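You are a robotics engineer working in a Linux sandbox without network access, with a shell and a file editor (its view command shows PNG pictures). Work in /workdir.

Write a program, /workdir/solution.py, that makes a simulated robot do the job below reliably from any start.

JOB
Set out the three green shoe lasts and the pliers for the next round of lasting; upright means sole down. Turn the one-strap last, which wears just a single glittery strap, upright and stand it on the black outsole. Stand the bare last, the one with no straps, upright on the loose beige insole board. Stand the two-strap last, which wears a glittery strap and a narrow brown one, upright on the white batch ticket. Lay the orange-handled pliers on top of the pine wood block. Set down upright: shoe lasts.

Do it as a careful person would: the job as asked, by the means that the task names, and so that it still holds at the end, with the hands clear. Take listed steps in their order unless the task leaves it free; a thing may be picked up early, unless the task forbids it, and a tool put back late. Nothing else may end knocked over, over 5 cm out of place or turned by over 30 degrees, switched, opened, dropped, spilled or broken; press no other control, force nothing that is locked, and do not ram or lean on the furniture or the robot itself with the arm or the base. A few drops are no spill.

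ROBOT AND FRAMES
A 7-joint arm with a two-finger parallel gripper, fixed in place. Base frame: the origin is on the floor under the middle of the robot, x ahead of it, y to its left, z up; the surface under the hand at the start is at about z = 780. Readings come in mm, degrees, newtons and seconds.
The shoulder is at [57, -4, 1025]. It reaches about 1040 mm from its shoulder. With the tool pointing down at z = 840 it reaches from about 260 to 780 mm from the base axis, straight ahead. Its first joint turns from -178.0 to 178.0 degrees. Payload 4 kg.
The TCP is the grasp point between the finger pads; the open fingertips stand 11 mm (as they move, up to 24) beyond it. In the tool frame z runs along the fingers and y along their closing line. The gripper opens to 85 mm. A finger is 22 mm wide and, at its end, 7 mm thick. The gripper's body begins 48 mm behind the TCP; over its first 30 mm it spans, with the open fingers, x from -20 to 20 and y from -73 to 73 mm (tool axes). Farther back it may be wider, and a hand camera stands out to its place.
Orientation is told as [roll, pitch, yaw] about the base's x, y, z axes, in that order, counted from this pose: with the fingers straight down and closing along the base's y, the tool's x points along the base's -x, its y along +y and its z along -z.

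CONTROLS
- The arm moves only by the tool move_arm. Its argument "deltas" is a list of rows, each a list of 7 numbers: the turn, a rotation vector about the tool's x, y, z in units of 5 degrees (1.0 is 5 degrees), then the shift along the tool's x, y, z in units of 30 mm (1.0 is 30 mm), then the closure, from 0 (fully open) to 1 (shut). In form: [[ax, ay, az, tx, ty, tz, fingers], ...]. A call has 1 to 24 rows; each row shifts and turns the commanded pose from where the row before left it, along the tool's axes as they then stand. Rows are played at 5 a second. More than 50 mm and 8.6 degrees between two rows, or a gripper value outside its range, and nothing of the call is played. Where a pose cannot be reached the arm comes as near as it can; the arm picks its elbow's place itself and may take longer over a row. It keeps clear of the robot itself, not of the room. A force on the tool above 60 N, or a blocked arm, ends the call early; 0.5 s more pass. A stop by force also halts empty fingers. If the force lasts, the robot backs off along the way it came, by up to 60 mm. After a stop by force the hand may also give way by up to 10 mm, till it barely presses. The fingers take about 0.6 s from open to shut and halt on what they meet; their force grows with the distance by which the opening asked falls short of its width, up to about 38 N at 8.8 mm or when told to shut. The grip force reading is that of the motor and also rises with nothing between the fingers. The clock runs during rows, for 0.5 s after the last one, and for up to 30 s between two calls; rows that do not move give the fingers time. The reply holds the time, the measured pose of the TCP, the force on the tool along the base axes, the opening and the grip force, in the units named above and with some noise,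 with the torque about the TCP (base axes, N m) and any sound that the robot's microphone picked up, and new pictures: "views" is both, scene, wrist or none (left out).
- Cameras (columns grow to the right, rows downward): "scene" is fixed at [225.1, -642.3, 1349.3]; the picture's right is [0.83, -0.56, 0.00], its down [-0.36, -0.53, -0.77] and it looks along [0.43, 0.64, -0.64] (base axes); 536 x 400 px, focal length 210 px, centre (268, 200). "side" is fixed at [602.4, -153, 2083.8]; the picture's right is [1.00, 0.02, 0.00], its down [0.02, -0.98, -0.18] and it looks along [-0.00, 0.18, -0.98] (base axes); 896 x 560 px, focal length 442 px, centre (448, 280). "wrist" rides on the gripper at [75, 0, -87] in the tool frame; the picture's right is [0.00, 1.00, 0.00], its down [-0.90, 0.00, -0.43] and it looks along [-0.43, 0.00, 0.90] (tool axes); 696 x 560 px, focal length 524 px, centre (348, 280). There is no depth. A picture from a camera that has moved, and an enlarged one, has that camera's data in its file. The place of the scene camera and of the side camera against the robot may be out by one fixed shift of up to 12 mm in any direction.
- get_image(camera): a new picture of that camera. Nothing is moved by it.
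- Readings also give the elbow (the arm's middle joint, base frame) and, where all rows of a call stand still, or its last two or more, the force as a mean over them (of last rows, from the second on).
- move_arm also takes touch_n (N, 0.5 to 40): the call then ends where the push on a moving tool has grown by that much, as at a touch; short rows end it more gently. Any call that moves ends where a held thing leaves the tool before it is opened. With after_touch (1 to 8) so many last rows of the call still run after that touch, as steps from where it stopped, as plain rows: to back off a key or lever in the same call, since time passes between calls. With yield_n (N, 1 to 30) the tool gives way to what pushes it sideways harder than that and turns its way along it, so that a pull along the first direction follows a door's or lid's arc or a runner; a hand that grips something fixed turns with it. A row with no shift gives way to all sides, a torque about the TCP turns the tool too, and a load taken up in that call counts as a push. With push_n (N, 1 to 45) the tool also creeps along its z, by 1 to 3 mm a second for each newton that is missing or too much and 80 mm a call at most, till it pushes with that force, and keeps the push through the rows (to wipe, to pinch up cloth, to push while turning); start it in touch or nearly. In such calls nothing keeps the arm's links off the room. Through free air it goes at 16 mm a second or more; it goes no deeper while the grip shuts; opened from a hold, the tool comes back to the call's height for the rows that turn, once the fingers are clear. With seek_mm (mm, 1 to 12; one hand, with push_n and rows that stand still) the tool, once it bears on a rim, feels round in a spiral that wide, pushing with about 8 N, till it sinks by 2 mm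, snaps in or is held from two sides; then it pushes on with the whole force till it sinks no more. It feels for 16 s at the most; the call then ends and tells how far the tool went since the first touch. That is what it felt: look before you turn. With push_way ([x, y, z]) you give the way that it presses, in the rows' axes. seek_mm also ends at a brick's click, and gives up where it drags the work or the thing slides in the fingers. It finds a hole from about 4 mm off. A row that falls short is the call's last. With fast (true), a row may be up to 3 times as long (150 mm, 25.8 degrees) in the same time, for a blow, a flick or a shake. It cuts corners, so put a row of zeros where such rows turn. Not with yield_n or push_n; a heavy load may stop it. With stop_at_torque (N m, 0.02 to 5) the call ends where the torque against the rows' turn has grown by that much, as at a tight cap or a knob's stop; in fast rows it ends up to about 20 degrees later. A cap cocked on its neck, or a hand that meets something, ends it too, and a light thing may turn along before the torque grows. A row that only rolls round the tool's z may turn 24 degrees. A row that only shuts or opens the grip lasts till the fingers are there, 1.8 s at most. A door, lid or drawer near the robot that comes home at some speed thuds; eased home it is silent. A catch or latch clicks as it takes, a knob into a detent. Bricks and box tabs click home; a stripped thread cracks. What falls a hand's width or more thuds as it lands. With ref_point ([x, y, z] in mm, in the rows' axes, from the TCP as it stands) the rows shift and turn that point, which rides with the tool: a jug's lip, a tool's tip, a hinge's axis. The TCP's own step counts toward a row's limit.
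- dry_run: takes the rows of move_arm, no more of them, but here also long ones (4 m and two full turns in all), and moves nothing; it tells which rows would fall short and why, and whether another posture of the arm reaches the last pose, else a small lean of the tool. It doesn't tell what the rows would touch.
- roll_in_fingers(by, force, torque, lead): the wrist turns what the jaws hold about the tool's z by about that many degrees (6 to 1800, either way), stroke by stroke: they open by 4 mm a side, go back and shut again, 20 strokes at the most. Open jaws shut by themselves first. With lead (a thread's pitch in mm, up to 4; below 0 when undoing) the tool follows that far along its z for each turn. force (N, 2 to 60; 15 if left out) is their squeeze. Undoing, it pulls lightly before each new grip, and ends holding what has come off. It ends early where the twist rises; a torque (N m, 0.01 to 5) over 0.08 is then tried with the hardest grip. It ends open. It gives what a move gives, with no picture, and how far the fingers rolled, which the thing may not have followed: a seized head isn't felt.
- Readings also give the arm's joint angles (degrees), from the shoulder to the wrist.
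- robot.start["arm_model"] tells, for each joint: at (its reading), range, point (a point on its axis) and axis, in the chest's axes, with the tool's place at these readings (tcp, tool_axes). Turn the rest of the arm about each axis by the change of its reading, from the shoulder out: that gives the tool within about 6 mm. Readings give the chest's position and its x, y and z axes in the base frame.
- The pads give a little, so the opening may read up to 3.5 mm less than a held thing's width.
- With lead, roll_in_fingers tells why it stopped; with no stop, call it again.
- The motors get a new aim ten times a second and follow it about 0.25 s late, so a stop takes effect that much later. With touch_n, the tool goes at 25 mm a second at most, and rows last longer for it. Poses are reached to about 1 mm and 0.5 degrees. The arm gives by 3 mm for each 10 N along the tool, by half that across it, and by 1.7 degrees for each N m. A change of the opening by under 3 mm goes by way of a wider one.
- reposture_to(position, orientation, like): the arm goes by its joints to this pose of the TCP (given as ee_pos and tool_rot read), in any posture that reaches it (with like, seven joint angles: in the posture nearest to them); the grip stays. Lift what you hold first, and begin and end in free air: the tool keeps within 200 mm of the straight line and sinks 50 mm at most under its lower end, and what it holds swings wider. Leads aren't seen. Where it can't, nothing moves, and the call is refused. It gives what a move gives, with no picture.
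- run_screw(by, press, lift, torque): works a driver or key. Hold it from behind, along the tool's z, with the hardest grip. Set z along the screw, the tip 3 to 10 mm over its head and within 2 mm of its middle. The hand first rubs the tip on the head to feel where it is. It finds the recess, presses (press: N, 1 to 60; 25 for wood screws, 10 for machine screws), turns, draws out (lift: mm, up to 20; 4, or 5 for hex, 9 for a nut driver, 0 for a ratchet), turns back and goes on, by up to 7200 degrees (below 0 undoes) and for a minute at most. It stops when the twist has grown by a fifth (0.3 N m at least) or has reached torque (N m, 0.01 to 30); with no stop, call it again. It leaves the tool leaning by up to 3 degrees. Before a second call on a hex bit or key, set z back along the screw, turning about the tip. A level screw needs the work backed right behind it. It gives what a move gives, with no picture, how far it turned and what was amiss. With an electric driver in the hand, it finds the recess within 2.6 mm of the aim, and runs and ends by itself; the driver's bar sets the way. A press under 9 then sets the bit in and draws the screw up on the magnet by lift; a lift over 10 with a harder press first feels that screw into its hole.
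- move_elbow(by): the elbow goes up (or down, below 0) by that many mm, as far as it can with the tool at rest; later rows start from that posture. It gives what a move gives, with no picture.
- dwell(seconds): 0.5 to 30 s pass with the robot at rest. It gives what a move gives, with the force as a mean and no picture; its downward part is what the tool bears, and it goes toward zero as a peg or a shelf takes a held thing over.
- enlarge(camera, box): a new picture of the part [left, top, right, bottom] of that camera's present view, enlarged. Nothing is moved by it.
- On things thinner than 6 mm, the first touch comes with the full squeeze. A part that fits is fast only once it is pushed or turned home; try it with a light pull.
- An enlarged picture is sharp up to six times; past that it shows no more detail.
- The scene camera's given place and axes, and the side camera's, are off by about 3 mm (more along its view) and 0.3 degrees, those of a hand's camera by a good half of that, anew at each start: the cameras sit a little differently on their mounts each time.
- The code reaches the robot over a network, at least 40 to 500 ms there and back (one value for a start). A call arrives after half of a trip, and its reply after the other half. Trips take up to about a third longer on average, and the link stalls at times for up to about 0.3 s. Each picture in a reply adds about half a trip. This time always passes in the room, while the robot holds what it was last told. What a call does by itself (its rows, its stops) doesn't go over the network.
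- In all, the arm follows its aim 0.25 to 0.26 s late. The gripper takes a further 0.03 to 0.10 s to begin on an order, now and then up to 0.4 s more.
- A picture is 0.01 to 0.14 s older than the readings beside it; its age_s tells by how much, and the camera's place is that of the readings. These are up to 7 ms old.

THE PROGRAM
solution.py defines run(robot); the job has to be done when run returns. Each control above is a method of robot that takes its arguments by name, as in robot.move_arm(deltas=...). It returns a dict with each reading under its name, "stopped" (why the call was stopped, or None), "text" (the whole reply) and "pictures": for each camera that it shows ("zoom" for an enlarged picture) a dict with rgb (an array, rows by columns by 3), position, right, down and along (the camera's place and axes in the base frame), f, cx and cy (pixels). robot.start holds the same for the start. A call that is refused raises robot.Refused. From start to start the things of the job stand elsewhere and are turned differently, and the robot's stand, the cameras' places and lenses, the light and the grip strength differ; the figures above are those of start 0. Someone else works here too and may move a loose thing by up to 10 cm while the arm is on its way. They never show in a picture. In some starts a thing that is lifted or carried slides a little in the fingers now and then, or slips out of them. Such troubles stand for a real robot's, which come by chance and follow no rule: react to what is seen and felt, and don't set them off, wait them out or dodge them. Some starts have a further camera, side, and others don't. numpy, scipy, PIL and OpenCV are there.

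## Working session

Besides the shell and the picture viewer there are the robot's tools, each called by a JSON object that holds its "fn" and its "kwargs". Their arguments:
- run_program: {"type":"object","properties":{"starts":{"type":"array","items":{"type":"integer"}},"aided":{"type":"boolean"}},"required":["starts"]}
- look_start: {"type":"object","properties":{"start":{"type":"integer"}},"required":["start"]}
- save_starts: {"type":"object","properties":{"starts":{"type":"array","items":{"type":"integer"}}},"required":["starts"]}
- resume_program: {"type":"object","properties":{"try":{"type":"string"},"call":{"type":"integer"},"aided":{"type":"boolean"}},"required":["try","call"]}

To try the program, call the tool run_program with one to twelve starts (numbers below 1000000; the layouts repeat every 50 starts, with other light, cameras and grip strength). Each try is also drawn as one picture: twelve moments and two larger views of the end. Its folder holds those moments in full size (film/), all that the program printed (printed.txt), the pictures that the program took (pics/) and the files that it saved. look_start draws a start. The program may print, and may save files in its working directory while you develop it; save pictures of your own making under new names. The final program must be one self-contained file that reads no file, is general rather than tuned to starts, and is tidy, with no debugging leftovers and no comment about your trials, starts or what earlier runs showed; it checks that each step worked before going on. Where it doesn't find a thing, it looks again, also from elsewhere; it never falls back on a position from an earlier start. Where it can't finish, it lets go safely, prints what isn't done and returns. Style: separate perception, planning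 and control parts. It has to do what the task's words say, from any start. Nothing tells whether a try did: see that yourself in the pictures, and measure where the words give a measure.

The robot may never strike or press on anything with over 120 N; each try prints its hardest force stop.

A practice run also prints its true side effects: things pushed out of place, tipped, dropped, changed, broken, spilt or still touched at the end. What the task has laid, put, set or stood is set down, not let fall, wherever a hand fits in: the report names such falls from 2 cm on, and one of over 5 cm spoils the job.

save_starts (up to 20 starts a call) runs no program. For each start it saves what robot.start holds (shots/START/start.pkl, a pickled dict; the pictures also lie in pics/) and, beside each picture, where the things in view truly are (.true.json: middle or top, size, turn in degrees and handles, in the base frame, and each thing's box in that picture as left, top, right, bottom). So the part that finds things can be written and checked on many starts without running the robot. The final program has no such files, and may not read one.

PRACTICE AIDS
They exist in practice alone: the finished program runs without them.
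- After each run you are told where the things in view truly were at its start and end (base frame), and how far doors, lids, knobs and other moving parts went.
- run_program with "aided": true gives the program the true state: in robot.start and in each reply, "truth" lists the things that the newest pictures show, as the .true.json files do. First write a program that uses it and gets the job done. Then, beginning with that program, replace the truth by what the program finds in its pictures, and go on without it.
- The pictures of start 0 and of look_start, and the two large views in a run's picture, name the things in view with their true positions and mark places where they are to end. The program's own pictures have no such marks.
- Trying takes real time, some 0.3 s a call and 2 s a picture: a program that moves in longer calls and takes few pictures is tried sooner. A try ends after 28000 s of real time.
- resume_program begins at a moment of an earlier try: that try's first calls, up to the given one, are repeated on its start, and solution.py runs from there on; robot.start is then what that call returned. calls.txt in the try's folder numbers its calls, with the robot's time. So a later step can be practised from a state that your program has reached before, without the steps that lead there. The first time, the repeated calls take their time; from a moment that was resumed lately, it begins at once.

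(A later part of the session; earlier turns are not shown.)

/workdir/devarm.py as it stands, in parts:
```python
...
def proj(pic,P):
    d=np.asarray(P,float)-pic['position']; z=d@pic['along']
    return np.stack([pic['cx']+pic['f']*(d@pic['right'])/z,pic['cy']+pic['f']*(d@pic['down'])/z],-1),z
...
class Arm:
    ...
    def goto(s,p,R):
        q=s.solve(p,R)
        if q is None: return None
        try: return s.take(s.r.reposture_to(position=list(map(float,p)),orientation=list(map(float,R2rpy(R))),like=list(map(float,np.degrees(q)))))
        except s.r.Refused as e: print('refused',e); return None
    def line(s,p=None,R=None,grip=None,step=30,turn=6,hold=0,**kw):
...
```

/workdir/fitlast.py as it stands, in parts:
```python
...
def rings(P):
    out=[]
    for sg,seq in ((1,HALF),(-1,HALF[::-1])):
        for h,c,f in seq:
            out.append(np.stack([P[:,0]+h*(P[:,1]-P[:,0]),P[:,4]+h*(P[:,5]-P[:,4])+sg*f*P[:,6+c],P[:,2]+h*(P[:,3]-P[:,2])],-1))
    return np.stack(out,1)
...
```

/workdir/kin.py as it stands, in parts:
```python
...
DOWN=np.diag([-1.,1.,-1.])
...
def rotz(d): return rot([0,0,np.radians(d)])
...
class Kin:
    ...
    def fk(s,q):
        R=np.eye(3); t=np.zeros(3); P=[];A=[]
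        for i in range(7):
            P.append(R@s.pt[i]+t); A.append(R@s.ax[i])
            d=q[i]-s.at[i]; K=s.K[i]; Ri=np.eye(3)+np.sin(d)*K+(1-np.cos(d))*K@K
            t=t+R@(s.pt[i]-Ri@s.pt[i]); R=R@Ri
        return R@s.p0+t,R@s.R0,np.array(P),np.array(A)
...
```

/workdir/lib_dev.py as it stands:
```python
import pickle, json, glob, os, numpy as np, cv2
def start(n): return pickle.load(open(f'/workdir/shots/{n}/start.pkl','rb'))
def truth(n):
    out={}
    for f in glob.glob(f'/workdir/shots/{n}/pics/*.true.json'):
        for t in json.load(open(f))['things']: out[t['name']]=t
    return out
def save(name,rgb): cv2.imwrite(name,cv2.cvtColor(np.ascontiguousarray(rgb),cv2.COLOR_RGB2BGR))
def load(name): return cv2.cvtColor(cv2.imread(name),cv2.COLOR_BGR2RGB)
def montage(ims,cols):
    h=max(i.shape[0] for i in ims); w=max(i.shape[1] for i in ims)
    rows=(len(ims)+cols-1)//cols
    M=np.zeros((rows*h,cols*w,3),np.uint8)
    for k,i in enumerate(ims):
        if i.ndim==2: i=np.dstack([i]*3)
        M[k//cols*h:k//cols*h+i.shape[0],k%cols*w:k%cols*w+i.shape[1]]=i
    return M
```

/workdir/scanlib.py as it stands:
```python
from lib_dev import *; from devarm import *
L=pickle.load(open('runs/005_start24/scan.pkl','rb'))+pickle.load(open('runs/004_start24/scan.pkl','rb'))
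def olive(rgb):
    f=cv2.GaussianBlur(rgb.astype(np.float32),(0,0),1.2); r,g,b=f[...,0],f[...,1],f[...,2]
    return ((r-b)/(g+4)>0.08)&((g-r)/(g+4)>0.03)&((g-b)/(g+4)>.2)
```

View /workdir/tmp/m.png

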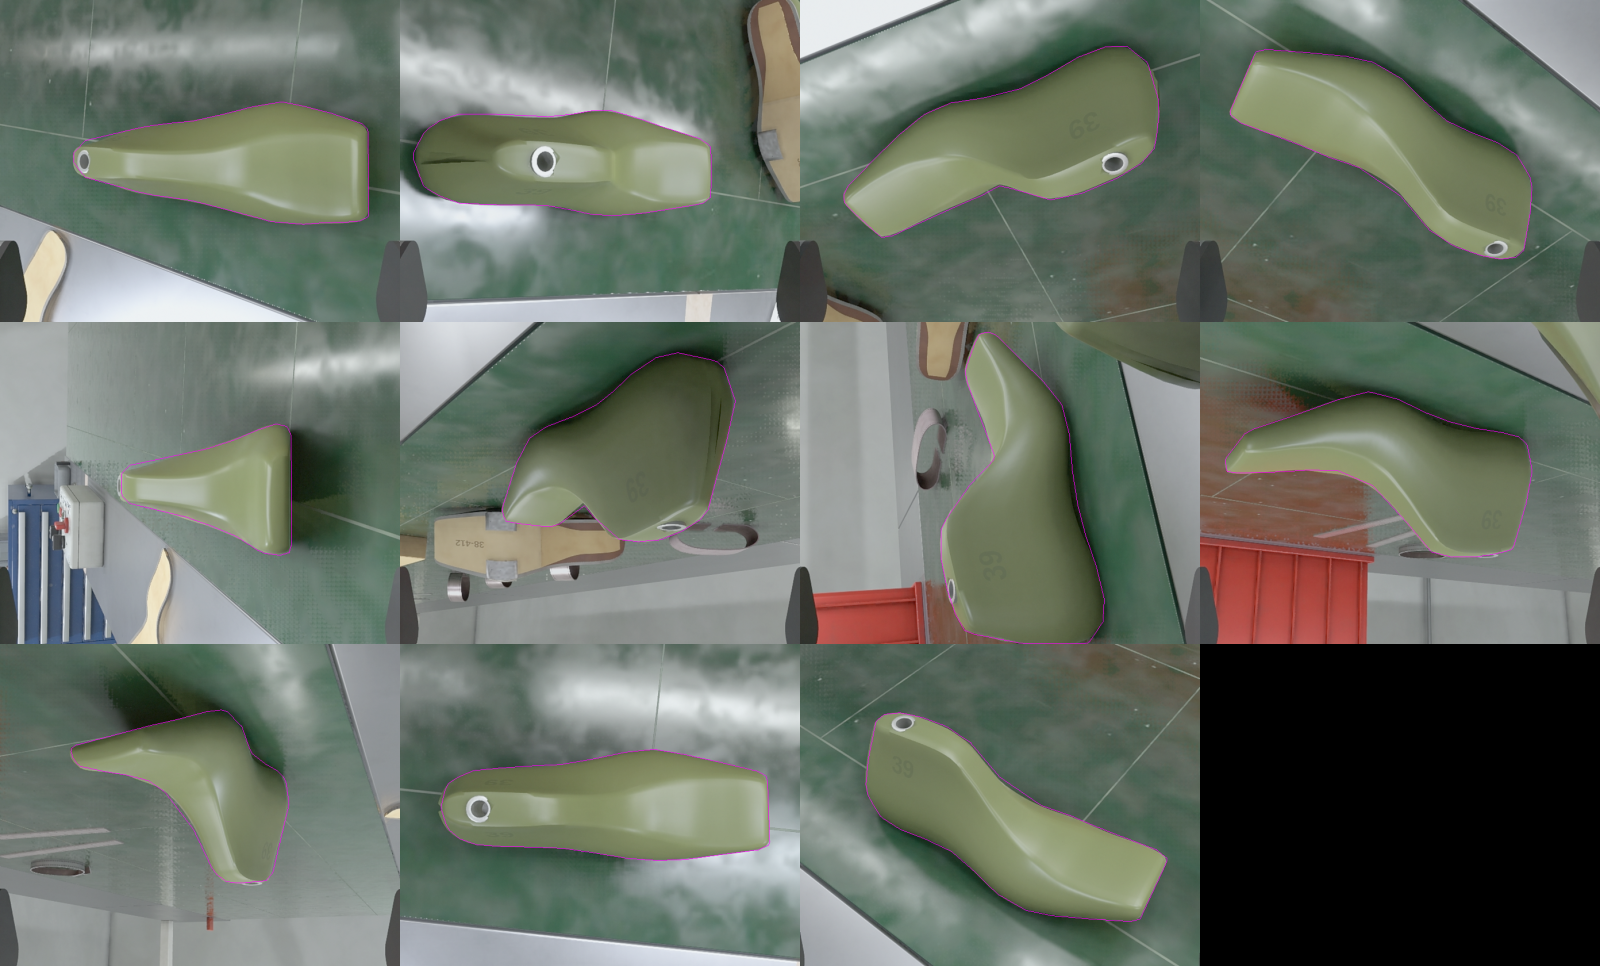

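```bash
cd /workdir; cat > tmp/stab.py <<'E'
import sys; sys.path.insert(0,'/workdir')
from fitlast import *
from scipy.spatial import ConvexHull
P=np.load('bare.npy'); V=rings(P)
vol=0;c=0
for i in range(len(V)-1):
    h=ConvexHull(V[i:i+2].reshape(-1,3)); m=h.points.mean(0)
    for s in h.simplices:
        t=h.points[s]; v=abs(np.linalg.det(t-m))/6; vol+=v; c=c+v*(t.sum(0)+m)/4
c/=vol; print(vol/1e3,c)
h=ConvexHull(V.reshape(-1,3))
for s,e in zip(h.simplices,h.equations):
    t=h.points[s]; d=-(e[:3]@c+e[3]); q=c+d*e[:3]
    w=np.linalg.lstsq(np.vstack([t.T,np.ones(3)]),np.r_[q,1],rcond=None)[0]
    if w.min()>-.02: print(np.round(e[:3]*100),round(d,1),'tilt',round(np.degrees(np.arccos(-e[2]))),w*100)
ims=[]
for n in (3,5,7,9,11,13):
    s=start(n); p=s['pictures']['scene']; uv,z=proj(p,np.array(s['ee_pos'])+[0,0,110]); r=int(190*p['f']/z)
    im=cv2.getRectSubPix(p['rgb'],(2*r,2*r),tuple(map(float,uv))); ims.append(cv2.resize(np.clip(255*(im/255.)**.6,0,255).astype(np.uint8),(300,300),interpolation=cv2.INTER_CUBIC))
save('tmp/m.png',montage(ims,6))
E
python3 tmp/stab.py
cat > solution.py <<'E'
import sys,time; sys.path.insert(0,'/workdir')
from devarm import *
def show(o,tag=''):
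    print(tag,{k:o[k] for k in ('time_s','ee_pos','tool_rot','ft_force','wrist_torque','finger_gap','finger_force','stopped')})
def tr(o,n): 
    t=[t for t in o['truth'] if t['name']==n]; return (t[0]['centre'],t[0]['yaw'],t[0]['tilt']) if t else None
def zoom(robot,cam,P,r):
    pic=robot.start['pictures'][cam]; uv,z=proj(pic,P); r=r*pic['f']/z
    return robot.enlarge(camera=cam,box=[int(uv[0]-r),int(uv[1]-r*.75),int(uv[0]+r),int(uv[1]+r*.75)])
def run(robot):
    A=Arm(robot); T={t['name']:t for t in robot.start['truth']}
    n='left-foot bare last'; t=T[n]; Ro=rotz(t['yaw']); o=np.array([*t['centre'][:2],780.])
    R=Ro@rotz(180)@DOWN; p=o+Ro@[-40,2,72]
    A.goto(p+[0,0,120],R); show(A.line(p,R,hold=3,views='wrist'))
    zoom(robot,'scene',p+[0,0,90],230)
    show(A.line(grip=1,hold=5,views='wrist')); 
    show(A.line(A.p+[0,0,60],hold=4,views='wrist')); print(tr(A.o,n))
    zoom(robot,'scene',A.p+[0,0,70],230); zoom(robot,'side',A.p+[0,0,70],230)
    show(robot.dwell(seconds=10)); 
    t=T['left insole board']; Rt=rotz(t['yaw']); o=np.array([*t['centre'][:2],780.])
    p=o+Rt@[-40,2,72]; R=Rt@rotz(180)@DOWN
    show(A.line(p+[0,0,60],R,hold=3,views='wrist')); print(tr(A.o,n))
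    show(A.line(p+[0,0,20],R,hold=2))
    show(A.line(p+[0,0,-5],R,touch_n=3,step=5)); print(tr(A.o,n),A.o['text'])
    show(robot.dwell(seconds=1))
    show(A.line(grip=0,hold=4)); show(A.line(A.p+[0,0,150],views='wrist')); print(tr(A.o,n))
    zoom(robot,'scene',o+[0,0,50],200)
E
```

```text
807.9012783887531 [-16.7   0.2  36. ]
[-12. -97.  23.] 33.0 tilt 103 [21.2 28.6 50.2]
[-7. 98. 21.] 34.4 tilt 102 [37.  58.9  4.1]
[25.  0. 97.] 55.8 tilt 165 [18.4 26.  55.6]
[-99.   0.  16.] 99.5 tilt 99 [53.8 32.8 13.4]
[   1.   -0. -100.] 35.0 tilt 0 [42.7 32.  25.3]
[99. -0. 11.] 142.5 tilt 96 [53.3  1.9 44.7]
```

{"fn": "run_program", "kwargs": {"starts": [2], "aided": true}}

```text
start 2: the program ran to its end; ended at 45 s after 15 calls; force stops 0; side effects: insole was pushed out of place; picture: runs/006_start2/film.png
truly, at the start (base frame, mm): one-strap shoe last middle [731.0, 389.0, 812.0], turned -116.0 degrees; right outsole middle [431.0, 107.0, 782.0], turned 111.0 degrees; left-foot bare last middle [351.0, 602.0, 830.0], turned 117.0 degrees; left insole board middle [184.0, 356.0, 804.0], turned 136.0 degrees; two-strap shoe last middle [517.0, 431.0, 832.0], turned 36.0 degrees; batch ticket middle [584.0, 173.0, 781.0], turned -45.0 degrees; lasting pliers middle [698.0, -26.0, 787.0], turned -102.0 degrees; pine test block middle [892.0, 214.0, 797.0], turned 83.0 degrees
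truly, at the end (base frame, mm): one-strap shoe last middle [731.0, 389.0, 812.0], turned -116.0 degrees; right outsole middle [431.0, 107.0, 782.0], turned 111.0 degrees; left-foot bare last middle [183.0, 358.0, 833.0], turned 138.0 degrees; left insole board middle [156.0, 309.0, 804.0], turned 169.0 degrees; two-strap shoe last middle [517.0, 431.0, 832.0], turned 36.0 degrees; batch ticket middle [584.0, 173.0, 781.0], turned -45.0 degrees; lasting pliers middle [698.0, -26.0, 787.0], turned -102.0 degrees; pine test block middle [892.0, 214.0, 797.0], turned 83.0 degrees
ce': 27.5, 'stopped': None}
([355.0, 589.0, 860.0], 118.0, 38)
 {'time_s': 31.1, 'ee_pos': [367.0, 565.7, 913.3], 'tool_rot': [0.1, 0.3, -63.1], 'ft_force': [0.5, -1.3, -5.1], 'wrist_torque': [-0.02, 0.02, 0.08], 'finger_gap': 51.3, 'finger_force': 27.4, 'stopped': None}
 {'time_s': 34.5, 'ee_pos': [213.1, 327.1, 911.9], 'tool_rot': [-0.4, -0.1, -43.9], 'ft_force': [-0.4, -0.2, -5.7], 'wrist_torque': [0.03, 0.05, 0.0], 'finger_gap': 51.3, 'finger_force': 27.6, 'stopped': None}
([194.0, 345.0, 859.0], 137.0, 37)
 {'time_s': 36.3, 'ee_pos': [210.9, 327.0, 870.6], 'tool_rot': [0.1, -0.2, -43.9], 'ft_force': [-0.9, -0.2, -3.3], 'wrist_torque': [-0.06, 0.11, 0.01], 'finger_gap': 50.8, 'finger_force': 25.9, 'stopped': None}
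stopped stopped in row 4: the force on the tool changed by as much as was asked; the commanded pose now lies on the row's line, as far along as the tool got
 {'time_s': 37.9, 'ee_pos': [210.9, 327.3, 861.4], 'tool_rot': [0.3, -0.1, -43.8], 'ft_force': [0.2, -0.4, -2.1], 'wrist_torque': [-0.06, -0.01, 0.01], 'finger_gap': 50.4, 'finger_force': 31.2, 'stopped': "stopped in row 4: the force on the tool changed by as much as was asked; the commanded pose now lies on the row's line, as far along as the tool got"}
([182.0, 354.0, 835.0], 137.0, 1) time_s: 37.9
ee_pos: [210.9, 327.3, 861.4]
tool_rot: [0.3, -0.1, -43.8]
ft_force: [0.2, -0.4, -2.1]
wrist_torque: [-0.06, -0.01, 0.01]
finger_gap: 50.4
finger_force: 31.2
joint angles: [65.7, 22.3, 0.6, 118.4, 0.0, 39.0, 71.0]
elbow: [130.7, 142.8, 1414.0]
joints allow a turn about the tool's z of: [160.0, -180.0]
chest position: [-0.0, -0.1, 1024.7]
chest axes: [[1.0, 0.0, 0.0], [0.0, 1.0, 0.0], [0.0, 0.0, 1.0]]
stopped in row 4: the force on the tool changed by as much as was asked; the commanded pose now lies on the row's line, as far along as the tool got
 {'time_s': 39.8, 'ee_pos': [210.8, 327.3, 861.4], 'tool_rot': [0.4, -0.1, -43.8], 'ft_force': [-0.8, 0.4, -3.5], 'wrist_torque': [-0.05, 0.03, 0.02], 'finger_gap': 50.4, 'finger_force': 31.9, 'stopped': None}
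 {'time_s': 41.9, 'ee_pos': [210.9, 327.3, 861.4], 'tool_rot': [0.1, 0.4, -43.8], 'ft_force': [-0.1, -0.8, -0.1], 'wrist_torque': [0.02, 0.02, 0.02], 'finger_gap': 85.3, 'finger_force': 0.0, 'stopped': None}
 {'time_s': 43.7, 'ee_pos': [210.5, 328.9, 1011.9], 'tool_rot': [0.2, 0.4, -43.9], 'ft_force': [-0.6, 0.7, -1.0], 'wrist_torque': [0.03, 0.0, 0.0], 'finger_gap': 85.3, 'finger_force': 0.0, 'stopped': None}
([183.0, 358.0, 833.0], 138.0, 4)
```

```bash
cd /workdir; cat > pics.py <<'E'
import sys
from lib_dev import *
d=sorted(glob.glob('runs/*'))[-1] if len(sys.argv)<2 or sys.argv[1]=='-' else glob.glob('runs/%s*'%sys.argv[1])[0]
pat=sys.argv[2] if len(sys.argv)>2 else '*'
w=int(sys.argv[3]) if len(sys.argv)>3 else 450
ims=[]
fs=[f for f in sorted(glob.glob(d+'/pics/%s.png'%pat)) if '/000_' not in f]
if len(sys.argv)>4: a,b=map(int,sys.argv[4].split(':')); fs=fs[a:b]
for f in fs:
    im=load(f); im=np.clip(255*(im/255.)**.75,0,255).astype(np.uint8); im=cv2.resize(im,(w,int(w*im.shape[0]/im.shape[1])),interpolation=cv2.INTER_AREA)
    cv2.putText(im,os.path.basename(f)[:-4],(2,14),0,.5,(255,255,0),1); ims.append(im)
save('tmp/m.png',montage(ims,min(len(ims),1800//w)))
E
python3 pics.py
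```

```text
(no output)
```

View /workdir/tmp/m.png

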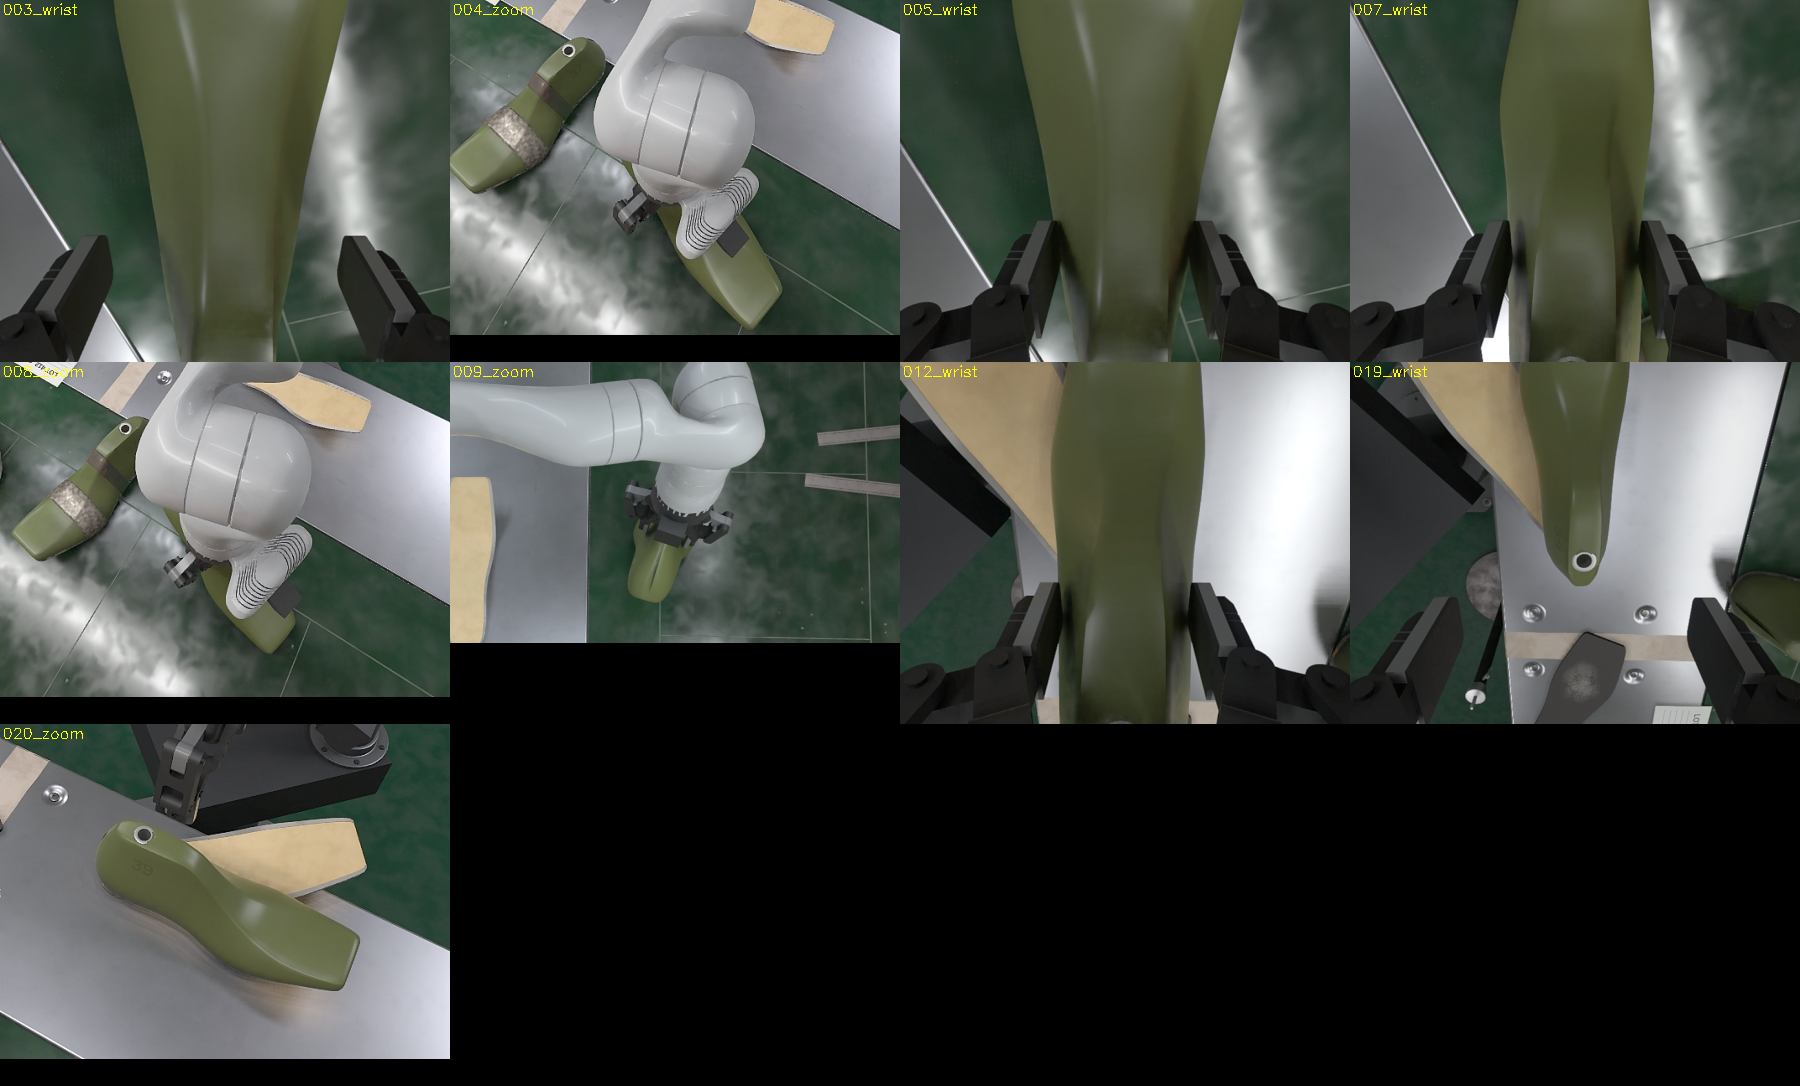

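```bash
cd /workdir; head -5 runs/006_start2/printed.txt; cat > devlib.py <<'E'
from devarm import *
def show(o,tag=''):
    print(tag,'t%.0f'%o['time_s'],o['ee_pos'],o['tool_rot'],'F',o['ft_force'],'M',o['wrist_torque'],'gap',o['finger_gap'],o['finger_force'],(o['stopped'] or '')[:50])
def tr(o,n): 
    t=[t for t in o['truth'] if n in t['name']]; return (t[0]['centre'],t[0]['yaw'],t[0]['tilt']) if t else None
def zoom(robot,cam,P,r):
    pic=robot.start['pictures'][cam]; uv,z=proj(pic,P); r=r*pic['f']/z
    h,w=pic['rgb'].shape[:2]
    return robot.enlarge(camera=cam,box=[max(0,int(uv[0]-r)),max(0,int(uv[1]-r*.75)),min(w,int(uv[0]+r)),min(h,int(uv[1]+r*.75))])
E
cat > solution.py <<'E'
import sys,time; sys.path.insert(0,'/workdir')
from devlib import *
def run(robot):
    A=Arm(robot)
    for n in ('bare','two-strap'):
      first=True
      for x,z in [(-10,72),(-17,72),(-24,72),(-31,72),(-17,88),(-24,88),(-31,88),(-17,60),(-24,60),(-31,60)]:
        c,yaw,tilt=tr(robot.start if first else A.o,n); Ro=rotz(yaw); o=np.array([*c[:2],780.])
        R=Ro@rotz(180)@DOWN; p=o+Ro@[x,0,z]
        if first: A.line(A.p+[0,0,150]);A.goto(p+[0,0,120],R); first=False
        A.line(p,R,hold=2); A.line(grip=1,hold=4); g=A.o['finger_gap']
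        A.line(A.p+[0,0,50],hold=3); o=robot.dwell(seconds=2)
        print(n,x,z,'gap',g,o['finger_gap'],o['finger_force'],tr(o,n),'F',o['ft_force'],'M',np.round(Ro.T@o['wrist_torque'],3))
        A.line(p+[0,0,1],hold=1); A.line(grip=0,hold=4)
E
```

```text
 {'time_s': 13.9, 'ee_pos': [368.2, 566.4, 851.4], 'tool_rot': [0.1, 0.0, -63.0], 'ft_force': [0.4, 0.5, 0.3], 'wrist_torque': [0.02, -0.01, 0.02], 'finger_gap': 85.2, 'finger_force': 0.0, 'stopped': None}
 {'time_s': 17.0, 'ee_pos': [369.9, 566.5, 852.4], 'tool_rot': [0.2, 0.3, -63.2], 'ft_force': [2.1, -0.5, 0.8], 'wrist_torque': [-0.08, 0.04, 0.04], 'finger_gap': 52.3, 'finger_force': 31.7, 'stopped': None}
 {'time_s': 19.2, 'ee_pos': [367.0, 565.7, 913.5], 'tool_rot': [0.1, 0.4, -63.1], 'ft_force': [0.1, 0.1, -4.2], 'wrist_torque': [0.03, 0.09, 0.02], 'finger_gap': 51.3, 'finger_force': 27.5, 'stopped': None}
([355.0, 589.0, 860.0], 118.0, 38)
 {'time_s': 31.1, 'ee_pos': [367.0, 565.7, 913.3], 'tool_rot': [0.1, 0.3, -63.1], 'ft_force': [0.5, -1.3, -5.1], 'wrist_torque': [-0.02, 0.02, 0.08], 'finger_gap': 51.3, 'finger_force': 27.4, 'stopped': None}
```

{"fn": "run_program", "kwargs": {"starts": [2], "aided": true}}

```text
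start 2: the program ran to its end; ended at 266 s after 124 calls; force stops 0; side effects: none; picture: runs/007_start2/film.png
truly, at the start (base frame, mm): one-strap shoe last middle [731.0, 389.0, 812.0], turned -116.0 degrees; right outsole middle [431.0, 107.0, 782.0], turned 111.0 degrees; left-foot bare last middle [351.0, 602.0, 830.0], turned 117.0 degrees; left insole board middle [184.0, 356.0, 804.0], turned 136.0 degrees; two-strap shoe last middle [517.0, 431.0, 832.0], turned 36.0 degrees; batch ticket middle [584.0, 173.0, 781.0], turned -45.0 degrees; lasting pliers middle [698.0, -26.0, 787.0], turned -102.0 degrees; pine test block middle [892.0, 214.0, 797.0], turned 83.0 degrees
truly, at the end (base frame, mm): one-strap shoe last middle [731.0, 389.0, 812.0], turned -116.0 degrees; right outsole middle [431.0, 107.0, 782.0], turned 111.0 degrees; left-foot bare last middle [382.0, 557.0, 830.0], turned 128.0 degrees; left insole board middle [184.0, 356.0, 804.0], turned 136.0 degrees; two-strap shoe last middle [511.0, 433.0, 832.0], turned 44.0 degrees; batch ticket middle [584.0, 173.0, 781.0], turned -45.0 degrees; lasting pliers middle [698.0, -26.0, 787.0], turned -102.0 degrees; pine test block middle [892.0, 214.0, 797.0], turned 83.0 degrees; wide heel band middle [815.0, 636.0, 798.0]
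bare -10 72 gap 53.5 53.5 31.9 ([350.0, 602.0, 880.0], 118.0, 0) F [-0.8, 0.6, -5.0] M [-0.009 -0.04   0.   ]
bare -17 72 gap 52.5 52.0 30.8 ([349.0, 603.0, 878.0], 119.0, 1) F [-0.6, 0.4, -6.1] M [ 0.004 -0.014  0.01 ]
bare -24 72 gap 52.7 51.6 27.9 ([349.0, 600.0, 877.0], 121.0, 1) F [0.5, 0.6, -6.1] M [-0.043  0.047  0.   ]
bare -31 72 gap 53.0 53.0 31.5 ([351.0, 600.0, 879.0], 122.0, 2) F [0.5, 0.0, -6.7] M [-0.012  0.077 -0.01 ]
bare -17 88 gap 42.2 42.2 32.1 ([352.0, 597.0, 879.0], 122.0, 0) F [-0.1, -0.1, -6.8] M [0.   0.   0.02]
bare -24 88 gap 42.3 40.6 26.0 ([360.0, 585.0, 863.0], 124.0, 30) F [0.7, 0.0, -6.1] M [ 0.005 -0.086  0.01 ]
bare -31 88 gap 55.6 54.3 31.6 ([373.0, 564.0, 879.0], 126.0, 1) F [0.3, -0.2, -5.8] M [-0.011  0.019 -0.04 ]
bare -17 60 gap 60.4 60.4 31.1 ([381.0, 556.0, 878.0], 127.0, 0) F [0.1, 0.2, -5.4] M [-0.006 -0.008  0.01 ]
bare -24 60 gap 60.1 60.1 31.7 ([380.0, 555.0, 879.0], 127.0, 0) F [0.3, -0.2, -4.9] M [-0.014  0.048  0.   ]
bare -31 60 gap 59.8 59.8 31.6 ([382.0, 554.0, 878.0], 128.0, 0) F [-0.6, -0.1, -6.3] M [0.012 0.08  0.   ]
two-strap -10 72 gap 53.7 53.7 31.7 ([517.0, 432.0, 881.0], 36.0, 0) F [0.1, -0.8, -5.3] M [ 0.01 -0.02 -0.04]
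two-strap -17 72 gap 54.0 53.6 30.7 ([515.0, 432.0, 881.0], 37.0, 0) F [0.1, -0.1, -6.1] M [ 0.036 -0.001 -0.01 ]
two-strap -24 72 gap 53.9 53.9 30.5 ([515.0, 432.0, 878.0], 38.0, 5) F [-0.6, 0.3, -5.6] M [0.014 0.052 0.01 ]
two-strap -31 72 gap 53.4 53.4 32.0 ([513.0, 430.0, 881.0], 38.0, 0) F [-0.8, -0.5, -5.7] M [ 0.006  0.122 -0.01 ]
two-strap -17 88 gap 42.8 41.6 27.2 ([514.0, 434.0, 879.0], 41.0, 2) F [-0.3, 0.2, -5.6] M [-0.009  0.02  -0.01 ]
two-strap -24 88 gap 45.9 44.7 27.7 ([503.0, 424.0, 863.0], 42.0, 33) F [-1.5, -0.3, -5.6] M [ 0.011 -0.063  0.02 ]
two-strap -31 88 gap 45.2 44.0 28.4 ([501.0, 420.0, 857.0], 43.0, 37) F [-0.7, 0.1, -5.2] M [-0.019 -0.05   0.01 ]
two-strap -17 60 gap 60.8 60.8 31.9 ([512.0, 432.0, 880.0], 44.0, 0) F [-0.1, 0.7, -5.7] M [-0.022  0.049 -0.01 ]
two-strap -24 60 gap 60.1 60.1 32.1 ([516.0, 433.0, 880.0], 44.0, 0) F [-0.8, -0.4, -6.1] M [ 0.055  0.072 -0.03 ]
two-strap -31 60 gap 59.7 59.7 31.3 ([513.0, 433.0, 881.0], 44.0, 0) F [0.3, -1.1, -6.6] M [0.02  0.078 0.   ]
```

```bash
cd /workdir; cat $(ls -d runs/* | tail -1)/printed.txt
```

```text
bare -10 72 gap 53.5 53.5 31.9 ([350.0, 602.0, 880.0], 118.0, 0) F [-0.8, 0.6, -5.0] M [-0.009 -0.04   0.   ]
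bare -17 72 gap 52.5 52.0 30.8 ([349.0, 603.0, 878.0], 119.0, 1) F [-0.6, 0.4, -6.1] M [ 0.004 -0.014  0.01 ]
bare -24 72 gap 52.7 51.6 27.9 ([349.0, 600.0, 877.0], 121.0, 1) F [0.5, 0.6, -6.1] M [-0.043  0.047  0.   ]
bare -31 72 gap 53.0 53.0 31.5 ([351.0, 600.0, 879.0], 122.0, 2) F [0.5, 0.0, -6.7] M [-0.012  0.077 -0.01 ]
bare -17 88 gap 42.2 42.2 32.1 ([352.0, 597.0, 879.0], 122.0, 0) F [-0.1, -0.1, -6.8] M [0.   0.   0.02]
bare -24 88 gap 42.3 40.6 26.0 ([360.0, 585.0, 863.0], 124.0, 30) F [0.7, 0.0, -6.1] M [ 0.005 -0.086  0.01 ]
bare -31 88 gap 55.6 54.3 31.6 ([373.0, 564.0, 879.0], 126.0, 1) F [0.3, -0.2, -5.8] M [-0.011  0.019 -0.04 ]
bare -17 60 gap 60.4 60.4 31.1 ([381.0, 556.0, 878.0], 127.0, 0) F [0.1, 0.2, -5.4] M [-0.006 -0.008  0.01 ]
bare -24 60 gap 60.1 60.1 31.7 ([380.0, 555.0, 879.0], 127.0, 0) F [0.3, -0.2, -4.9] M [-0.014  0.048  0.   ]
bare -31 60 gap 59.8 59.8 31.6 ([382.0, 554.0, 878.0], 128.0, 0) F [-0.6, -0.1, -6.3] M [0.012 0.08  0.   ]
two-strap -10 72 gap 53.7 53.7 31.7 ([517.0, 432.0, 881.0], 36.0, 0) F [0.1, -0.8, -5.3] M [ 0.01 -0.02 -0.04]
two-strap -17 72 gap 54.0 53.6 30.7 ([515.0, 432.0, 881.0], 37.0, 0) F [0.1, -0.1, -6.1] M [ 0.036 -0.001 -0.01 ]
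two-strap -24 72 gap 53.9 53.9 30.5 ([515.0, 432.0, 878.0], 38.0, 5) F [-0.6, 0.3, -5.6] M [0.014 0.052 0.01 ]
two-strap -31 72 gap 53.4 53.4 32.0 ([513.0, 430.0, 881.0], 38.0, 0) F [-0.8, -0.5, -5.7] M [ 0.006  0.122 -0.01 ]
two-strap -17 88 gap 42.8 41.6 27.2 ([514.0, 434.0, 879.0], 41.0, 2) F [-0.3, 0.2, -5.6] M [-0.009  0.02  -0.01 ]
two-strap -24 88 gap 45.9 44.7 27.7 ([503.0, 424.0, 863.0], 42.0, 33) F [-1.5, -0.3, -5.6] M [ 0.011 -0.063  0.02 ]
two-strap -31 88 gap 45.2 44.0 28.4 ([501.0, 420.0, 857.0], 43.0, 37) F [-0.7, 0.1, -5.2] M [-0.019 -0.05   0.01 ]
two-strap -17 60 gap 60.8 60.8 31.9 ([512.0, 432.0, 880.0], 44.0, 0) F [-0.1, 0.7, -5.7] M [-0.022  0.049 -0.01 ]
two-strap -24 60 gap 60.1 60.1 32.1 ([516.0, 433.0, 880.0], 44.0, 0) F [-0.8, -0.4, -6.1] M [ 0.055  0.072 -0.03 ]
two-strap -31 60 gap 59.7 59.7 31.3 ([513.0, 433.0, 881.0], 44.0, 0) F [0.3, -1.1, -6.6] M [0.02  0.078 0.   ]
```

```bash
cd /workdir; mkdir -p parts; cat > parts/a_geometry.py <<'E'
import cv2
import numpy as np
from scipy import ndimage
from scipy.spatial import ConvexHull, cKDTree
from scipy.spatial.transform import Rotation

BENCH_Z = 780.0

# ----------------------------------------------------------------------------
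# Geometry: poses are 4 x 4 matrices, lengths are mm, angles are degrees
# ----------------------------------------------------------------------------


def shift(x=0.0, y=0.0, z=0.0):
    pose = np.eye(4)
    pose[:3, 3] = x, y, z
    return pose


def spin(rotvec):
    pose = np.eye(4)
    pose[:3, :3] = cv2.Rodrigues(np.radians(np.asarray(rotvec, float)))[0]
    return pose


def turn_x(angle):
    return spin([angle, 0, 0])


def turn_y(angle):
    return spin([0, angle, 0])


def turn_z(angle):
    return spin([0, 0, angle])


def inverse(pose):
    return np.linalg.inv(pose)


def apply(pose, points):
    return np.asarray(points, float) @ pose[:3, :3].T + pose[:3, 3]


def rotvec_between(a, b):
    """The turn that takes pose a to pose b, in a's axes."""
    return Rotation.from_matrix(a[:3, :3].T @ b[:3, :3]).as_rotvec(degrees=True)


def difference(a, b):
    """Distance and angle between two poses."""
    return np.linalg.norm(a[:3, 3] - b[:3, 3]), np.linalg.norm(rotvec_between(a, b))


def heading(pose):
    return np.degrees(np.arctan2(pose[1, 0], pose[0, 0]))


def tilt(pose):
    return np.degrees(np.arccos(np.clip(pose[2, 2], -1, 1)))


def wrap(angle):
    return (angle + 180.0) % 360.0 - 180.0


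def on_bench(x, y, yaw):
    return shift(x, y, BENCH_Z) @ turn_z(yaw)


def between(a, b, step=25.0, turn=6.0):
    """Evenly spaced poses on the straight way from a (left out) to b."""
    distance, angle = difference(a, b)
    count = max(1, int(np.ceil(max(distance / step, angle / turn))))
    rotvec, way = rotvec_between(a, b), b[:3, 3] - a[:3, 3]
    return [shift(*(way * k / count)) @ a @ spin(rotvec * k / count) for k in range(1, count + 1)]


TOOL_DOWN = turn_y(180)

E
cat > tmp/kin_test.py <<'E'
import sys; sys.path.insert(0,'/workdir')
from lib_dev import *; from kin import *
np.set_printoptions(precision=2,suppress=True,linewidth=150)
for n in (0,7,18):
    k=Kin(start(n)); p,R,P,A=k.fk(np.zeros(7)); print(P,A,p,R,sep='\n') if n==0 else print(P[[1,3,5]].ravel(),p)
E
python3 tmp/kin_test.py
```

```text
[[  60.     -0.01  896.4 ]
 [  60.01   -5.34 1024.8 ]
 [  60.    -11.81 1235.18]
 [  60.07   -5.42 1445.49]
 [  60.04    0.91 1653.96]
 [  60.01    1.12 1759.92]
 [  60.09    1.3  1927.42]]
[[ 0.  0.  1.]
 [ 0.  1.  0.]
 [-0.  0. -1.]
 [ 0.  1.  0.]
 [-0. -0. -1.]
 [ 0.  1. -0.]
 [-0. -0. -1.]]
[  60.07    1.31 2069.42]
[[-1. -0.  0.]
 [ 0. -1.  0.]
 [ 0.  0.  1.]]
[  59.87   -5.38 1024.7    59.91   -5.38 1445.47   59.91    1.13 1759.81] [  59.98    1.34 2069.31]
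[  59.93   -5.3  1024.6    59.86   -5.26 1445.35   59.82    1.3  1759.75] [  59.7     1.48 2069.25]
```

```bash
cd /workdir; cat > parts/b_shapes.py <<'E'

# ----------------------------------------------------------------------------
# Shapes: x runs toward the toe, z up from the face that the thing rests on
# ----------------------------------------------------------------------------

# Cross-sections of the bare (left-foot) last from heel to toe: x at sole and top,
# z at sole and top, middle y at sole and top, four half-widths from sole to top.
LAST_SECTIONS = np.array([
    [-122, -110, 6, 86, 3, 3, 5, 16, 12, 3],
    [-114, -105, 2, 91, 2, 4, 20, 24, 16, 7],
    [-101, -93, 0, 94, 2, 3, 27, 29, 22, 14],
    [-79, -75, 2, 98, 2, 3, 30, 31, 23, 15],
    [-54, -53, 4, 100, 1, 3, 28, 32, 24, 15],
    [-30, -31, 4, 97, 1, 2, 27, 33, 24, 13],
    [-4, -7, 3, 78, 1, -2, 34, 37, 27, 13],
    [23, 17, 0, 53, 1, -3, 41, 43, 34, 18],
    [48, 40, 2, 42, 1, -4, 43, 45, 42, 29],
    [69, 64, 13, 44, -2, -5, 40, 42, 39, 32],
    [95, 90, 28, 50, -4, -7, 35, 35, 34, 29],
    [121, 116, 42, 56, -7, -8, 29, 29, 29, 27],
    [125, 124, 46, 57, -7, -8, 26, 26, 25, 23]], float)
LAST_FLANK = [(0, 0, .9), (.06, 0, 1), (.25, 1, 1), (.58, 2, 1), (.93, 3, 1), (1, 3, .6)]


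def last_rings():
    s = LAST_SECTIONS
    flank = [(1, *f) for f in LAST_FLANK] + [(-1, *f) for f in LAST_FLANK[::-1]]
    return np.stack([np.stack([s[:, 0] + h * (s[:, 1] - s[:, 0]),
                               s[:, 4] + h * (s[:, 5] - s[:, 4]) + side * part * s[:, 6 + column],
                               s[:, 2] + h * (s[:, 3] - s[:, 2])], -1)
                     for side, h, column, part in flank], 1)

E
cat > parts/d_plan.py <<'E'

class Kinematics:
    """The arm as it stands with its elbow straight above the line from shoulder to wrist."""

    def __init__(self, start):
        model = start["arm_model"]
        chest, axes = np.array(start["chest position"]), np.array(start["chest axes"])
        joints = chest + np.array(model["point"]) @ axes
        self.shoulder = np.append(joints[0, :2], joints[1, 2])
        self.upper_arm = np.linalg.norm(joints[3] - joints[1])
        self.forearm = np.linalg.norm(joints[5] - joints[3])
        self.hand = np.linalg.norm(chest + np.array(model["tcp"]) @ axes - joints[5])
        self.limits = np.array(model["range"], float)

    def pose(self, q):
        return (shift(*self.shoulder) @ turn_z(q[0]) @ turn_y(q[1]) @ shift(z=self.upper_arm)
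                @ turn_y(q[3]) @ shift(z=self.forearm) @ turn_z(-q[4]) @ turn_y(q[5])
                @ turn_z(180 - q[6]) @ shift(z=self.hand))

    def postures(self, pose):
        """Both sets of joint angles for a tool pose, or none where it is out of reach."""
        x, y, z = pose[:3, 3] - self.hand * pose[:3, 2] - self.shoulder
        a, b = self.upper_arm, self.forearm
        cosine = (x * x + y * y + z * z - a * a - b * b) / (2 * a * b)
        if abs(cosine) >= 1:
            return []
        elbow = np.arccos(cosine)
        rise = np.arctan2(np.hypot(x, y), z) - np.arctan2(b * np.sin(elbow), a + b * cosine)
        q1, q2, q4 = np.degrees([np.arctan2(y, x), rise, elbow])
        m = (turn_z(q1) @ turn_y(q2 + q4)).T[:3, :3] @ pose[:3, :3]
        q5, q6, q7 = np.degrees([-np.arctan2(m[1, 2], m[0, 2]), np.arccos(np.clip(m[2, 2], -1, 1)),
                                 np.pi - np.arctan2(m[2, 1], -m[2, 0])])
        return [np.array([q1, q2, 0, q4, wrap(q5 + flip), sign * q6, wrap(q7 + flip)])
                for flip, sign in ((0, 1), (180, -1))]

    def slack(self, q):
        """Degrees left to the nearest joint limit; a nearly straight elbow counts as one."""
        return min((q - self.limits[:, 0]).min(), (self.limits[:, 1] - q).min(), q[3] - 8)

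    def posture(self, pose):
        """The usable posture with the least twisted forearm, or None."""
        usable = [q for q in self.postures(pose) if self.slack(q) > 4]
        return min(usable, key=lambda q: abs(q[4]), default=None)

    def track(self, poses, q):
        """Follows a path from posture q; gives the last posture and the least slack, or None."""
        slack = np.inf
        for pose in poses:
            nearest = min(self.postures(pose), key=lambda other: np.abs(other - q).max(), default=None)
            if nearest is None or np.abs(nearest - q).max() > 60:
                return None
            q, slack = nearest, min(slack, self.slack(nearest))
            if slack < 4:
                return None
        return q, slack

    def swing(self, q_from, q_to):
        """Tool poses along the straight way in joint space, close enough together for rows."""
        count = int(np.ceil(np.abs(q_to - q_from).max() / 4)) + 1
        return [self.pose(q_from + (q_to - q_from) * k / count) for k in range(1, count + 1)]

E
cat > parts/e_arm.py <<'E'

FULL_GAP = 85.0


class Arm:
    """Moves the arm and keeps its newest readings."""

    def __init__(self, robot):
        self.robot = robot
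        self.kinematics = Kinematics(robot.start)
        self.closure = 0.0
        self.read(robot.start)
        self.aim = self.pose

    def read(self, reply):
        self.reply = reply
        self.pose = shift(*reply["ee_pos"]) @ TOOL_DOWN
        self.pose[:3, :3] = Rotation.from_euler("xyz", reply["tool_rot"], degrees=True).as_matrix() @ TOOL_DOWN[:3, :3]
        self.joints = np.array(reply["joint angles"])
        self.gap = reply["finger_gap"]
        self.force = np.array(reply["ft_force"])
        self.torque = np.array(reply["wrist_torque"])

    def follow(self, poses, gaps=None, rest=0, **options):
        """Plays a path of tool poses; tells whether the tool got to its end."""
        rows, ends, at = [], [], self.aim
        for index, goal in enumerate(poses):
            if gaps is not None:
                self.closure = float(np.clip(1 - gaps[index] / FULL_GAP, 0, 1))
            for pose in between(at, goal, 48, 8.4):
                rows.append([*(rotvec_between(at, pose) / 5), *((inverse(at) @ pose)[:3, 3] / 30), self.closure])
                ends.append(pose)
                at = pose
        rows += [[0] * 6 + [self.closure]] * rest
        ends += [at] * rest
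        for first in range(0, len(rows), 24):
            chunk = np.array(rows[first:first + 24], float)
            self.read(self.robot.move_arm(deltas=chunk.tolist(), **options))
            self.aim = ends[first + len(chunk) - 1]
            distance, angle = difference(self.aim, self.pose)
            if self.reply["stopped"] or distance > 12 or angle > 5:
                self.aim = self.pose
                return False
        return True

    def line(self, goal, step=25.0, turn=6.0, **options):
        return self.follow(between(self.aim, goal, step, turn), **options)

    def set_gap(self, gap, rest=2):
        self.follow([self.aim], [gap], rest)

    def reposture(self, pose, q):
        orientation = Rotation.from_matrix(pose[:3, :3] @ TOOL_DOWN[:3, :3].T).as_euler("xyz", degrees=True)
        try:
            self.read(self.robot.reposture_to(position=pose[:3, 3].tolist(), orientation=orientation.tolist(),
                                              like=q.tolist()))
        except self.robot.Refused:
            return False
        distance, angle = difference(pose, self.pose)
        arrived = distance < 4 and angle < 2
        self.aim = pose if arrived else self.pose
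        return arrived

E
cat parts/a_geometry.py parts/b_shapes.py parts/d_plan.py parts/e_arm.py > core.py
cat > rollx.py <<'E'
from core import *
def rest_pose(V,side,tau):
    R=turn_x(-side*tau); P=apply(R,V); fore=V[:,0]>-17
    ps=np.arange(-15,15,.1); Z=-np.sin(np.radians(ps))[:,None]*P[:,0]+np.cos(np.radians(ps))[:,None]*P[:,2]
    k=np.argmin(np.abs(Z[:,fore].min(1)-Z[:,~fore].min(1)))
    return shift(z=-Z[k].min())@turn_y(ps[k])@R
def roll(V,start,side,taus):
    yaw=heading(start); out=[]; prev=start; rear=V[V[:,0]<-17]
    for t in taus:
        T=on_bench(0,0,yaw)@rest_pose(V,side,t)
        c=rear[np.argmin(apply(T,rear)[:,2]+apply(prev,rear)[:,2])]
        T=shift(*(apply(prev,c)-apply(T,c))[:2])@T; out.append(T); prev=T
    return out
def hand_points(g):
    tip=24-13*(g/85)**2; h=g/2
    q=[(11,h,tip),(11,h+7,tip),(11,h+12,tip-35),(14,h+31,tip-59),(20,72,-78),(20,40,-48)]
    P=[(a*x,b*y,z) for x,y,z in q for a in (1,-1) for b in (1,-1)]
    P+=[(r*np.cos(a),r*np.sin(a),z) for r,z in ((40,-85),(47,-142),(47,-310)) for a in np.arange(12)*np.pi/6]
    P+=[(95,y,z) for y in (-22,22) for z in (-70,-105)]+[(80,y,-150) for y in (-50,50)]
    return np.array(P)
def toe_grip(side,beta,x,y,slope=22,flip=0):
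    z=np.interp(x,[48,69,95,121],[22,29,40,50])+2
    # tool z from the toe (beta 0) round to the upper side (beta 90); tool y along the forepart's normal
    return shift(x,-side*y,z)@turn_y(-slope)@turn_z(-side*beta)@turn_y(-90)@turn_z(-90*side+flip)
V1=last_rings().reshape(-1,3)*[.976,-.978,.995]+[0,0,3]
E
python3 -c "
from lib_dev import *; from rollx import *
np.set_printoptions(precision=1,suppress=True,linewidth=150)
s=start(6); K=Kinematics(s); q=np.array(s['joint angles']); print(K.pose(q)[:3,3],s['ee_pos'],K.postures(K.pose(q)),q)
q=np.array([20,30,0,60,40,50,-70.]); print(K.postures(K.pose(q)))
from kin import Kin; print(Kin(s).fk(np.radians(q))[:2],K.pose(q))
T=on_bench(0,0,-116)@rest_pose(V1,1,103); T=shift(*(np.array([731,389])-apply(T,[0,0,51.5])[:2]))@T; print(apply(T,[0,0,51.5]),tilt(T))
taus=np.arange(100,-1,-10); R=roll(V1,T,1,taus)
for x,y in ((85,20),(60,24)):
 for beta in (45,60,90):
  G=toe_grip(1,beta,x,y); print(x,beta,(T@G)[:3,:3].T[:,2],[int(apply(r@G,hand_points(50))[:,2].min()-780) for r in R],K.posture(T@G),K.posture(R[-3]@G))
print([ (inverse(on_bench(731,389,-116))@r)[:3,3] for r in R[::5]])
"
```

```text
[ 227.1 -401.5 1076.6] [213.0, -407.3, 1076.6] [array([ -67.9,   17. ,    0. ,   80.5,   -0.7,   82.5, -109.8]), array([-67.9,  17. ,   0. ,  80.5, 179.3, -82.5,  70.2])] [ -67.9   17.     2.3   80.5   -0.7   82.5 -109.8]
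[array([ 20.,  30.,   0.,  60.,  40.,  50., -70.]), array([  20.,   30.,    0.,   60., -140.,  -50.,  110.])]
(array([ 791.9,  105.3, 1207.2]), array([[ 0.4, -0.5,  0.8],
       [-0.5, -0.9, -0.2],
       [ 0.8, -0.2, -0.6]])) [[   0.4   -0.5    0.8  792.4]
 [  -0.5   -0.9   -0.2  104.2]
 [   0.8   -0.2   -0.6 1207.5]
 [   0.     0.     0.     1. ]]
[731.  389.  811.3] 102.90421420343809
85 45 [ 0.7 -0.3 -0.7] [37, 46, 47, 43, 40, 35, 29, 22, 16, 6, -16] [  8.8  66.7   0.   47.6 -47.7  73.9  87.8] [ 38.4  49.6   0.  115.7 -20.  -45.   98. ]
85 60 [ 0.5 -0.3 -0.9] [36, 46, 47, 44, 41, 36, 30, 23, 15, 1, -23] [ 13.8  69.7   0.   31.8 -31.6  83.4  72.6] [ 48.2  52.2   0.  108.5 -54.  -47.9 118.7]
85 90 [-0.  -0.3 -1. ] [38, 47, 48, 44, 40, 35, 28, 22, 11, -14, -41] None [ 57.9  65.8   0.   79.   82.3  70.8 -28.3]
60 45 [ 0.7 -0.3 -0.7] [39, 46, 46, 41, 35, 29, 22, 15, 7, -2, -26] [ 11.   67.9   0.   44.3 -47.7  73.9  84.7] [ 40.7  51.6   0.  111.8 -23.6 -43.5  99.8]
60 60 [ 0.5 -0.3 -0.9] [39, 46, 46, 41, 36, 30, 23, 15, 6, -7, -33] [ 15.8  72.5   0.   25.  -31.6  85.9  68.8] [ 49.9  54.5   0.  103.9 -57.7 -47.  121.8]
60 90 [-0.  -0.3 -1. ] [41, 48, 47, 41, 36, 29, 21, 14, 2, -23, -51] None [ 58.9  68.8   0.   72.5  80.4  71.9 -24.7]
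[array([ -1.3, -51.8,  41.7]), array([  1.4, -70.6,  24. ]), array([  3.2, -76.1,  -3. ])]
```

```bash
cd /workdir; cat > solution.py <<'E'
import sys,time; sys.path.insert(0,'/workdir')
from devlib import show,tr,zoom
from rollx import *
np.set_printoptions(precision=1,suppress=True,linewidth=150)
def run(robot):
    A=Arm(robot); K=A.kinematics; n='one-strap'
    c,yaw,_=tr(robot.start,n)
    T=on_bench(0,0,yaw)@rest_pose(V1,1,103); T=shift(*(np.array(c[:2])-apply(T,[0,0,51.5])[:2]))@T
    G=toe_grip(1,55,80,20)
    if (T@G)[2,0]<0: G=G@turn_z(180)
    pre=T@G@shift(z=-70); hi=shift(z=100)@pre
    q=K.posture(hi); print(q,A.reposture(hi,q)); A.set_gap(60); A.line(pre); show(A.reply)
    A.line(T@G,step=12,rest=2,views='wrist'); show(A.reply); print(A.aim[:3,3],tr(A.reply,n))
    A.follow([A.aim]*5,[50,42,34,20,0],rest=3,views='wrist'); show(A.reply); print(tr(A.reply,n))
    zoom(robot,'scene',A.pose[:3,3],220)
    slide=[shift(*(-k*10*turn_z(yaw)[:2,1]*-1),3)@T for k in range(0,7)]
    A.follow([s@G for s in slide],rest=1); show(A.reply); print(apply(slide[-1],[0,0,51.5]),tr(A.reply,n))
    R=roll(V1,slide[-1],1,np.arange(100,19,-5))
    print(K.track([r@G for r in R],K.posture(T@G)))
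    for i in range(0,len(R),4):
        A.follow([shift(z=2)@r@G for r in R[i:i+4]],rest=1); r=R[min(i+3,len(R)-1)]; show(A.reply); print(apply(r,[0,0,51.5]),heading(r),tilt(r),tr(A.reply,n),A.joints)
    robot.get_image(camera='wrist'); zoom(robot,'scene',A.pose[:3,3],220)
    g=A.gap
    A.follow([A.aim]*5,g+np.arange(1,6)*4,rest=1); show(A.reply); print(tr(A.reply,n))
    for k in range(4):
        A.line(A.aim@shift(z=-15),step=4); show(A.reply); print(tr(A.reply,n))
    robot.get_image(camera='wrist'); zoom(robot,'scene',A.pose[:3,3],220)
E
```

```text
(no output)
```

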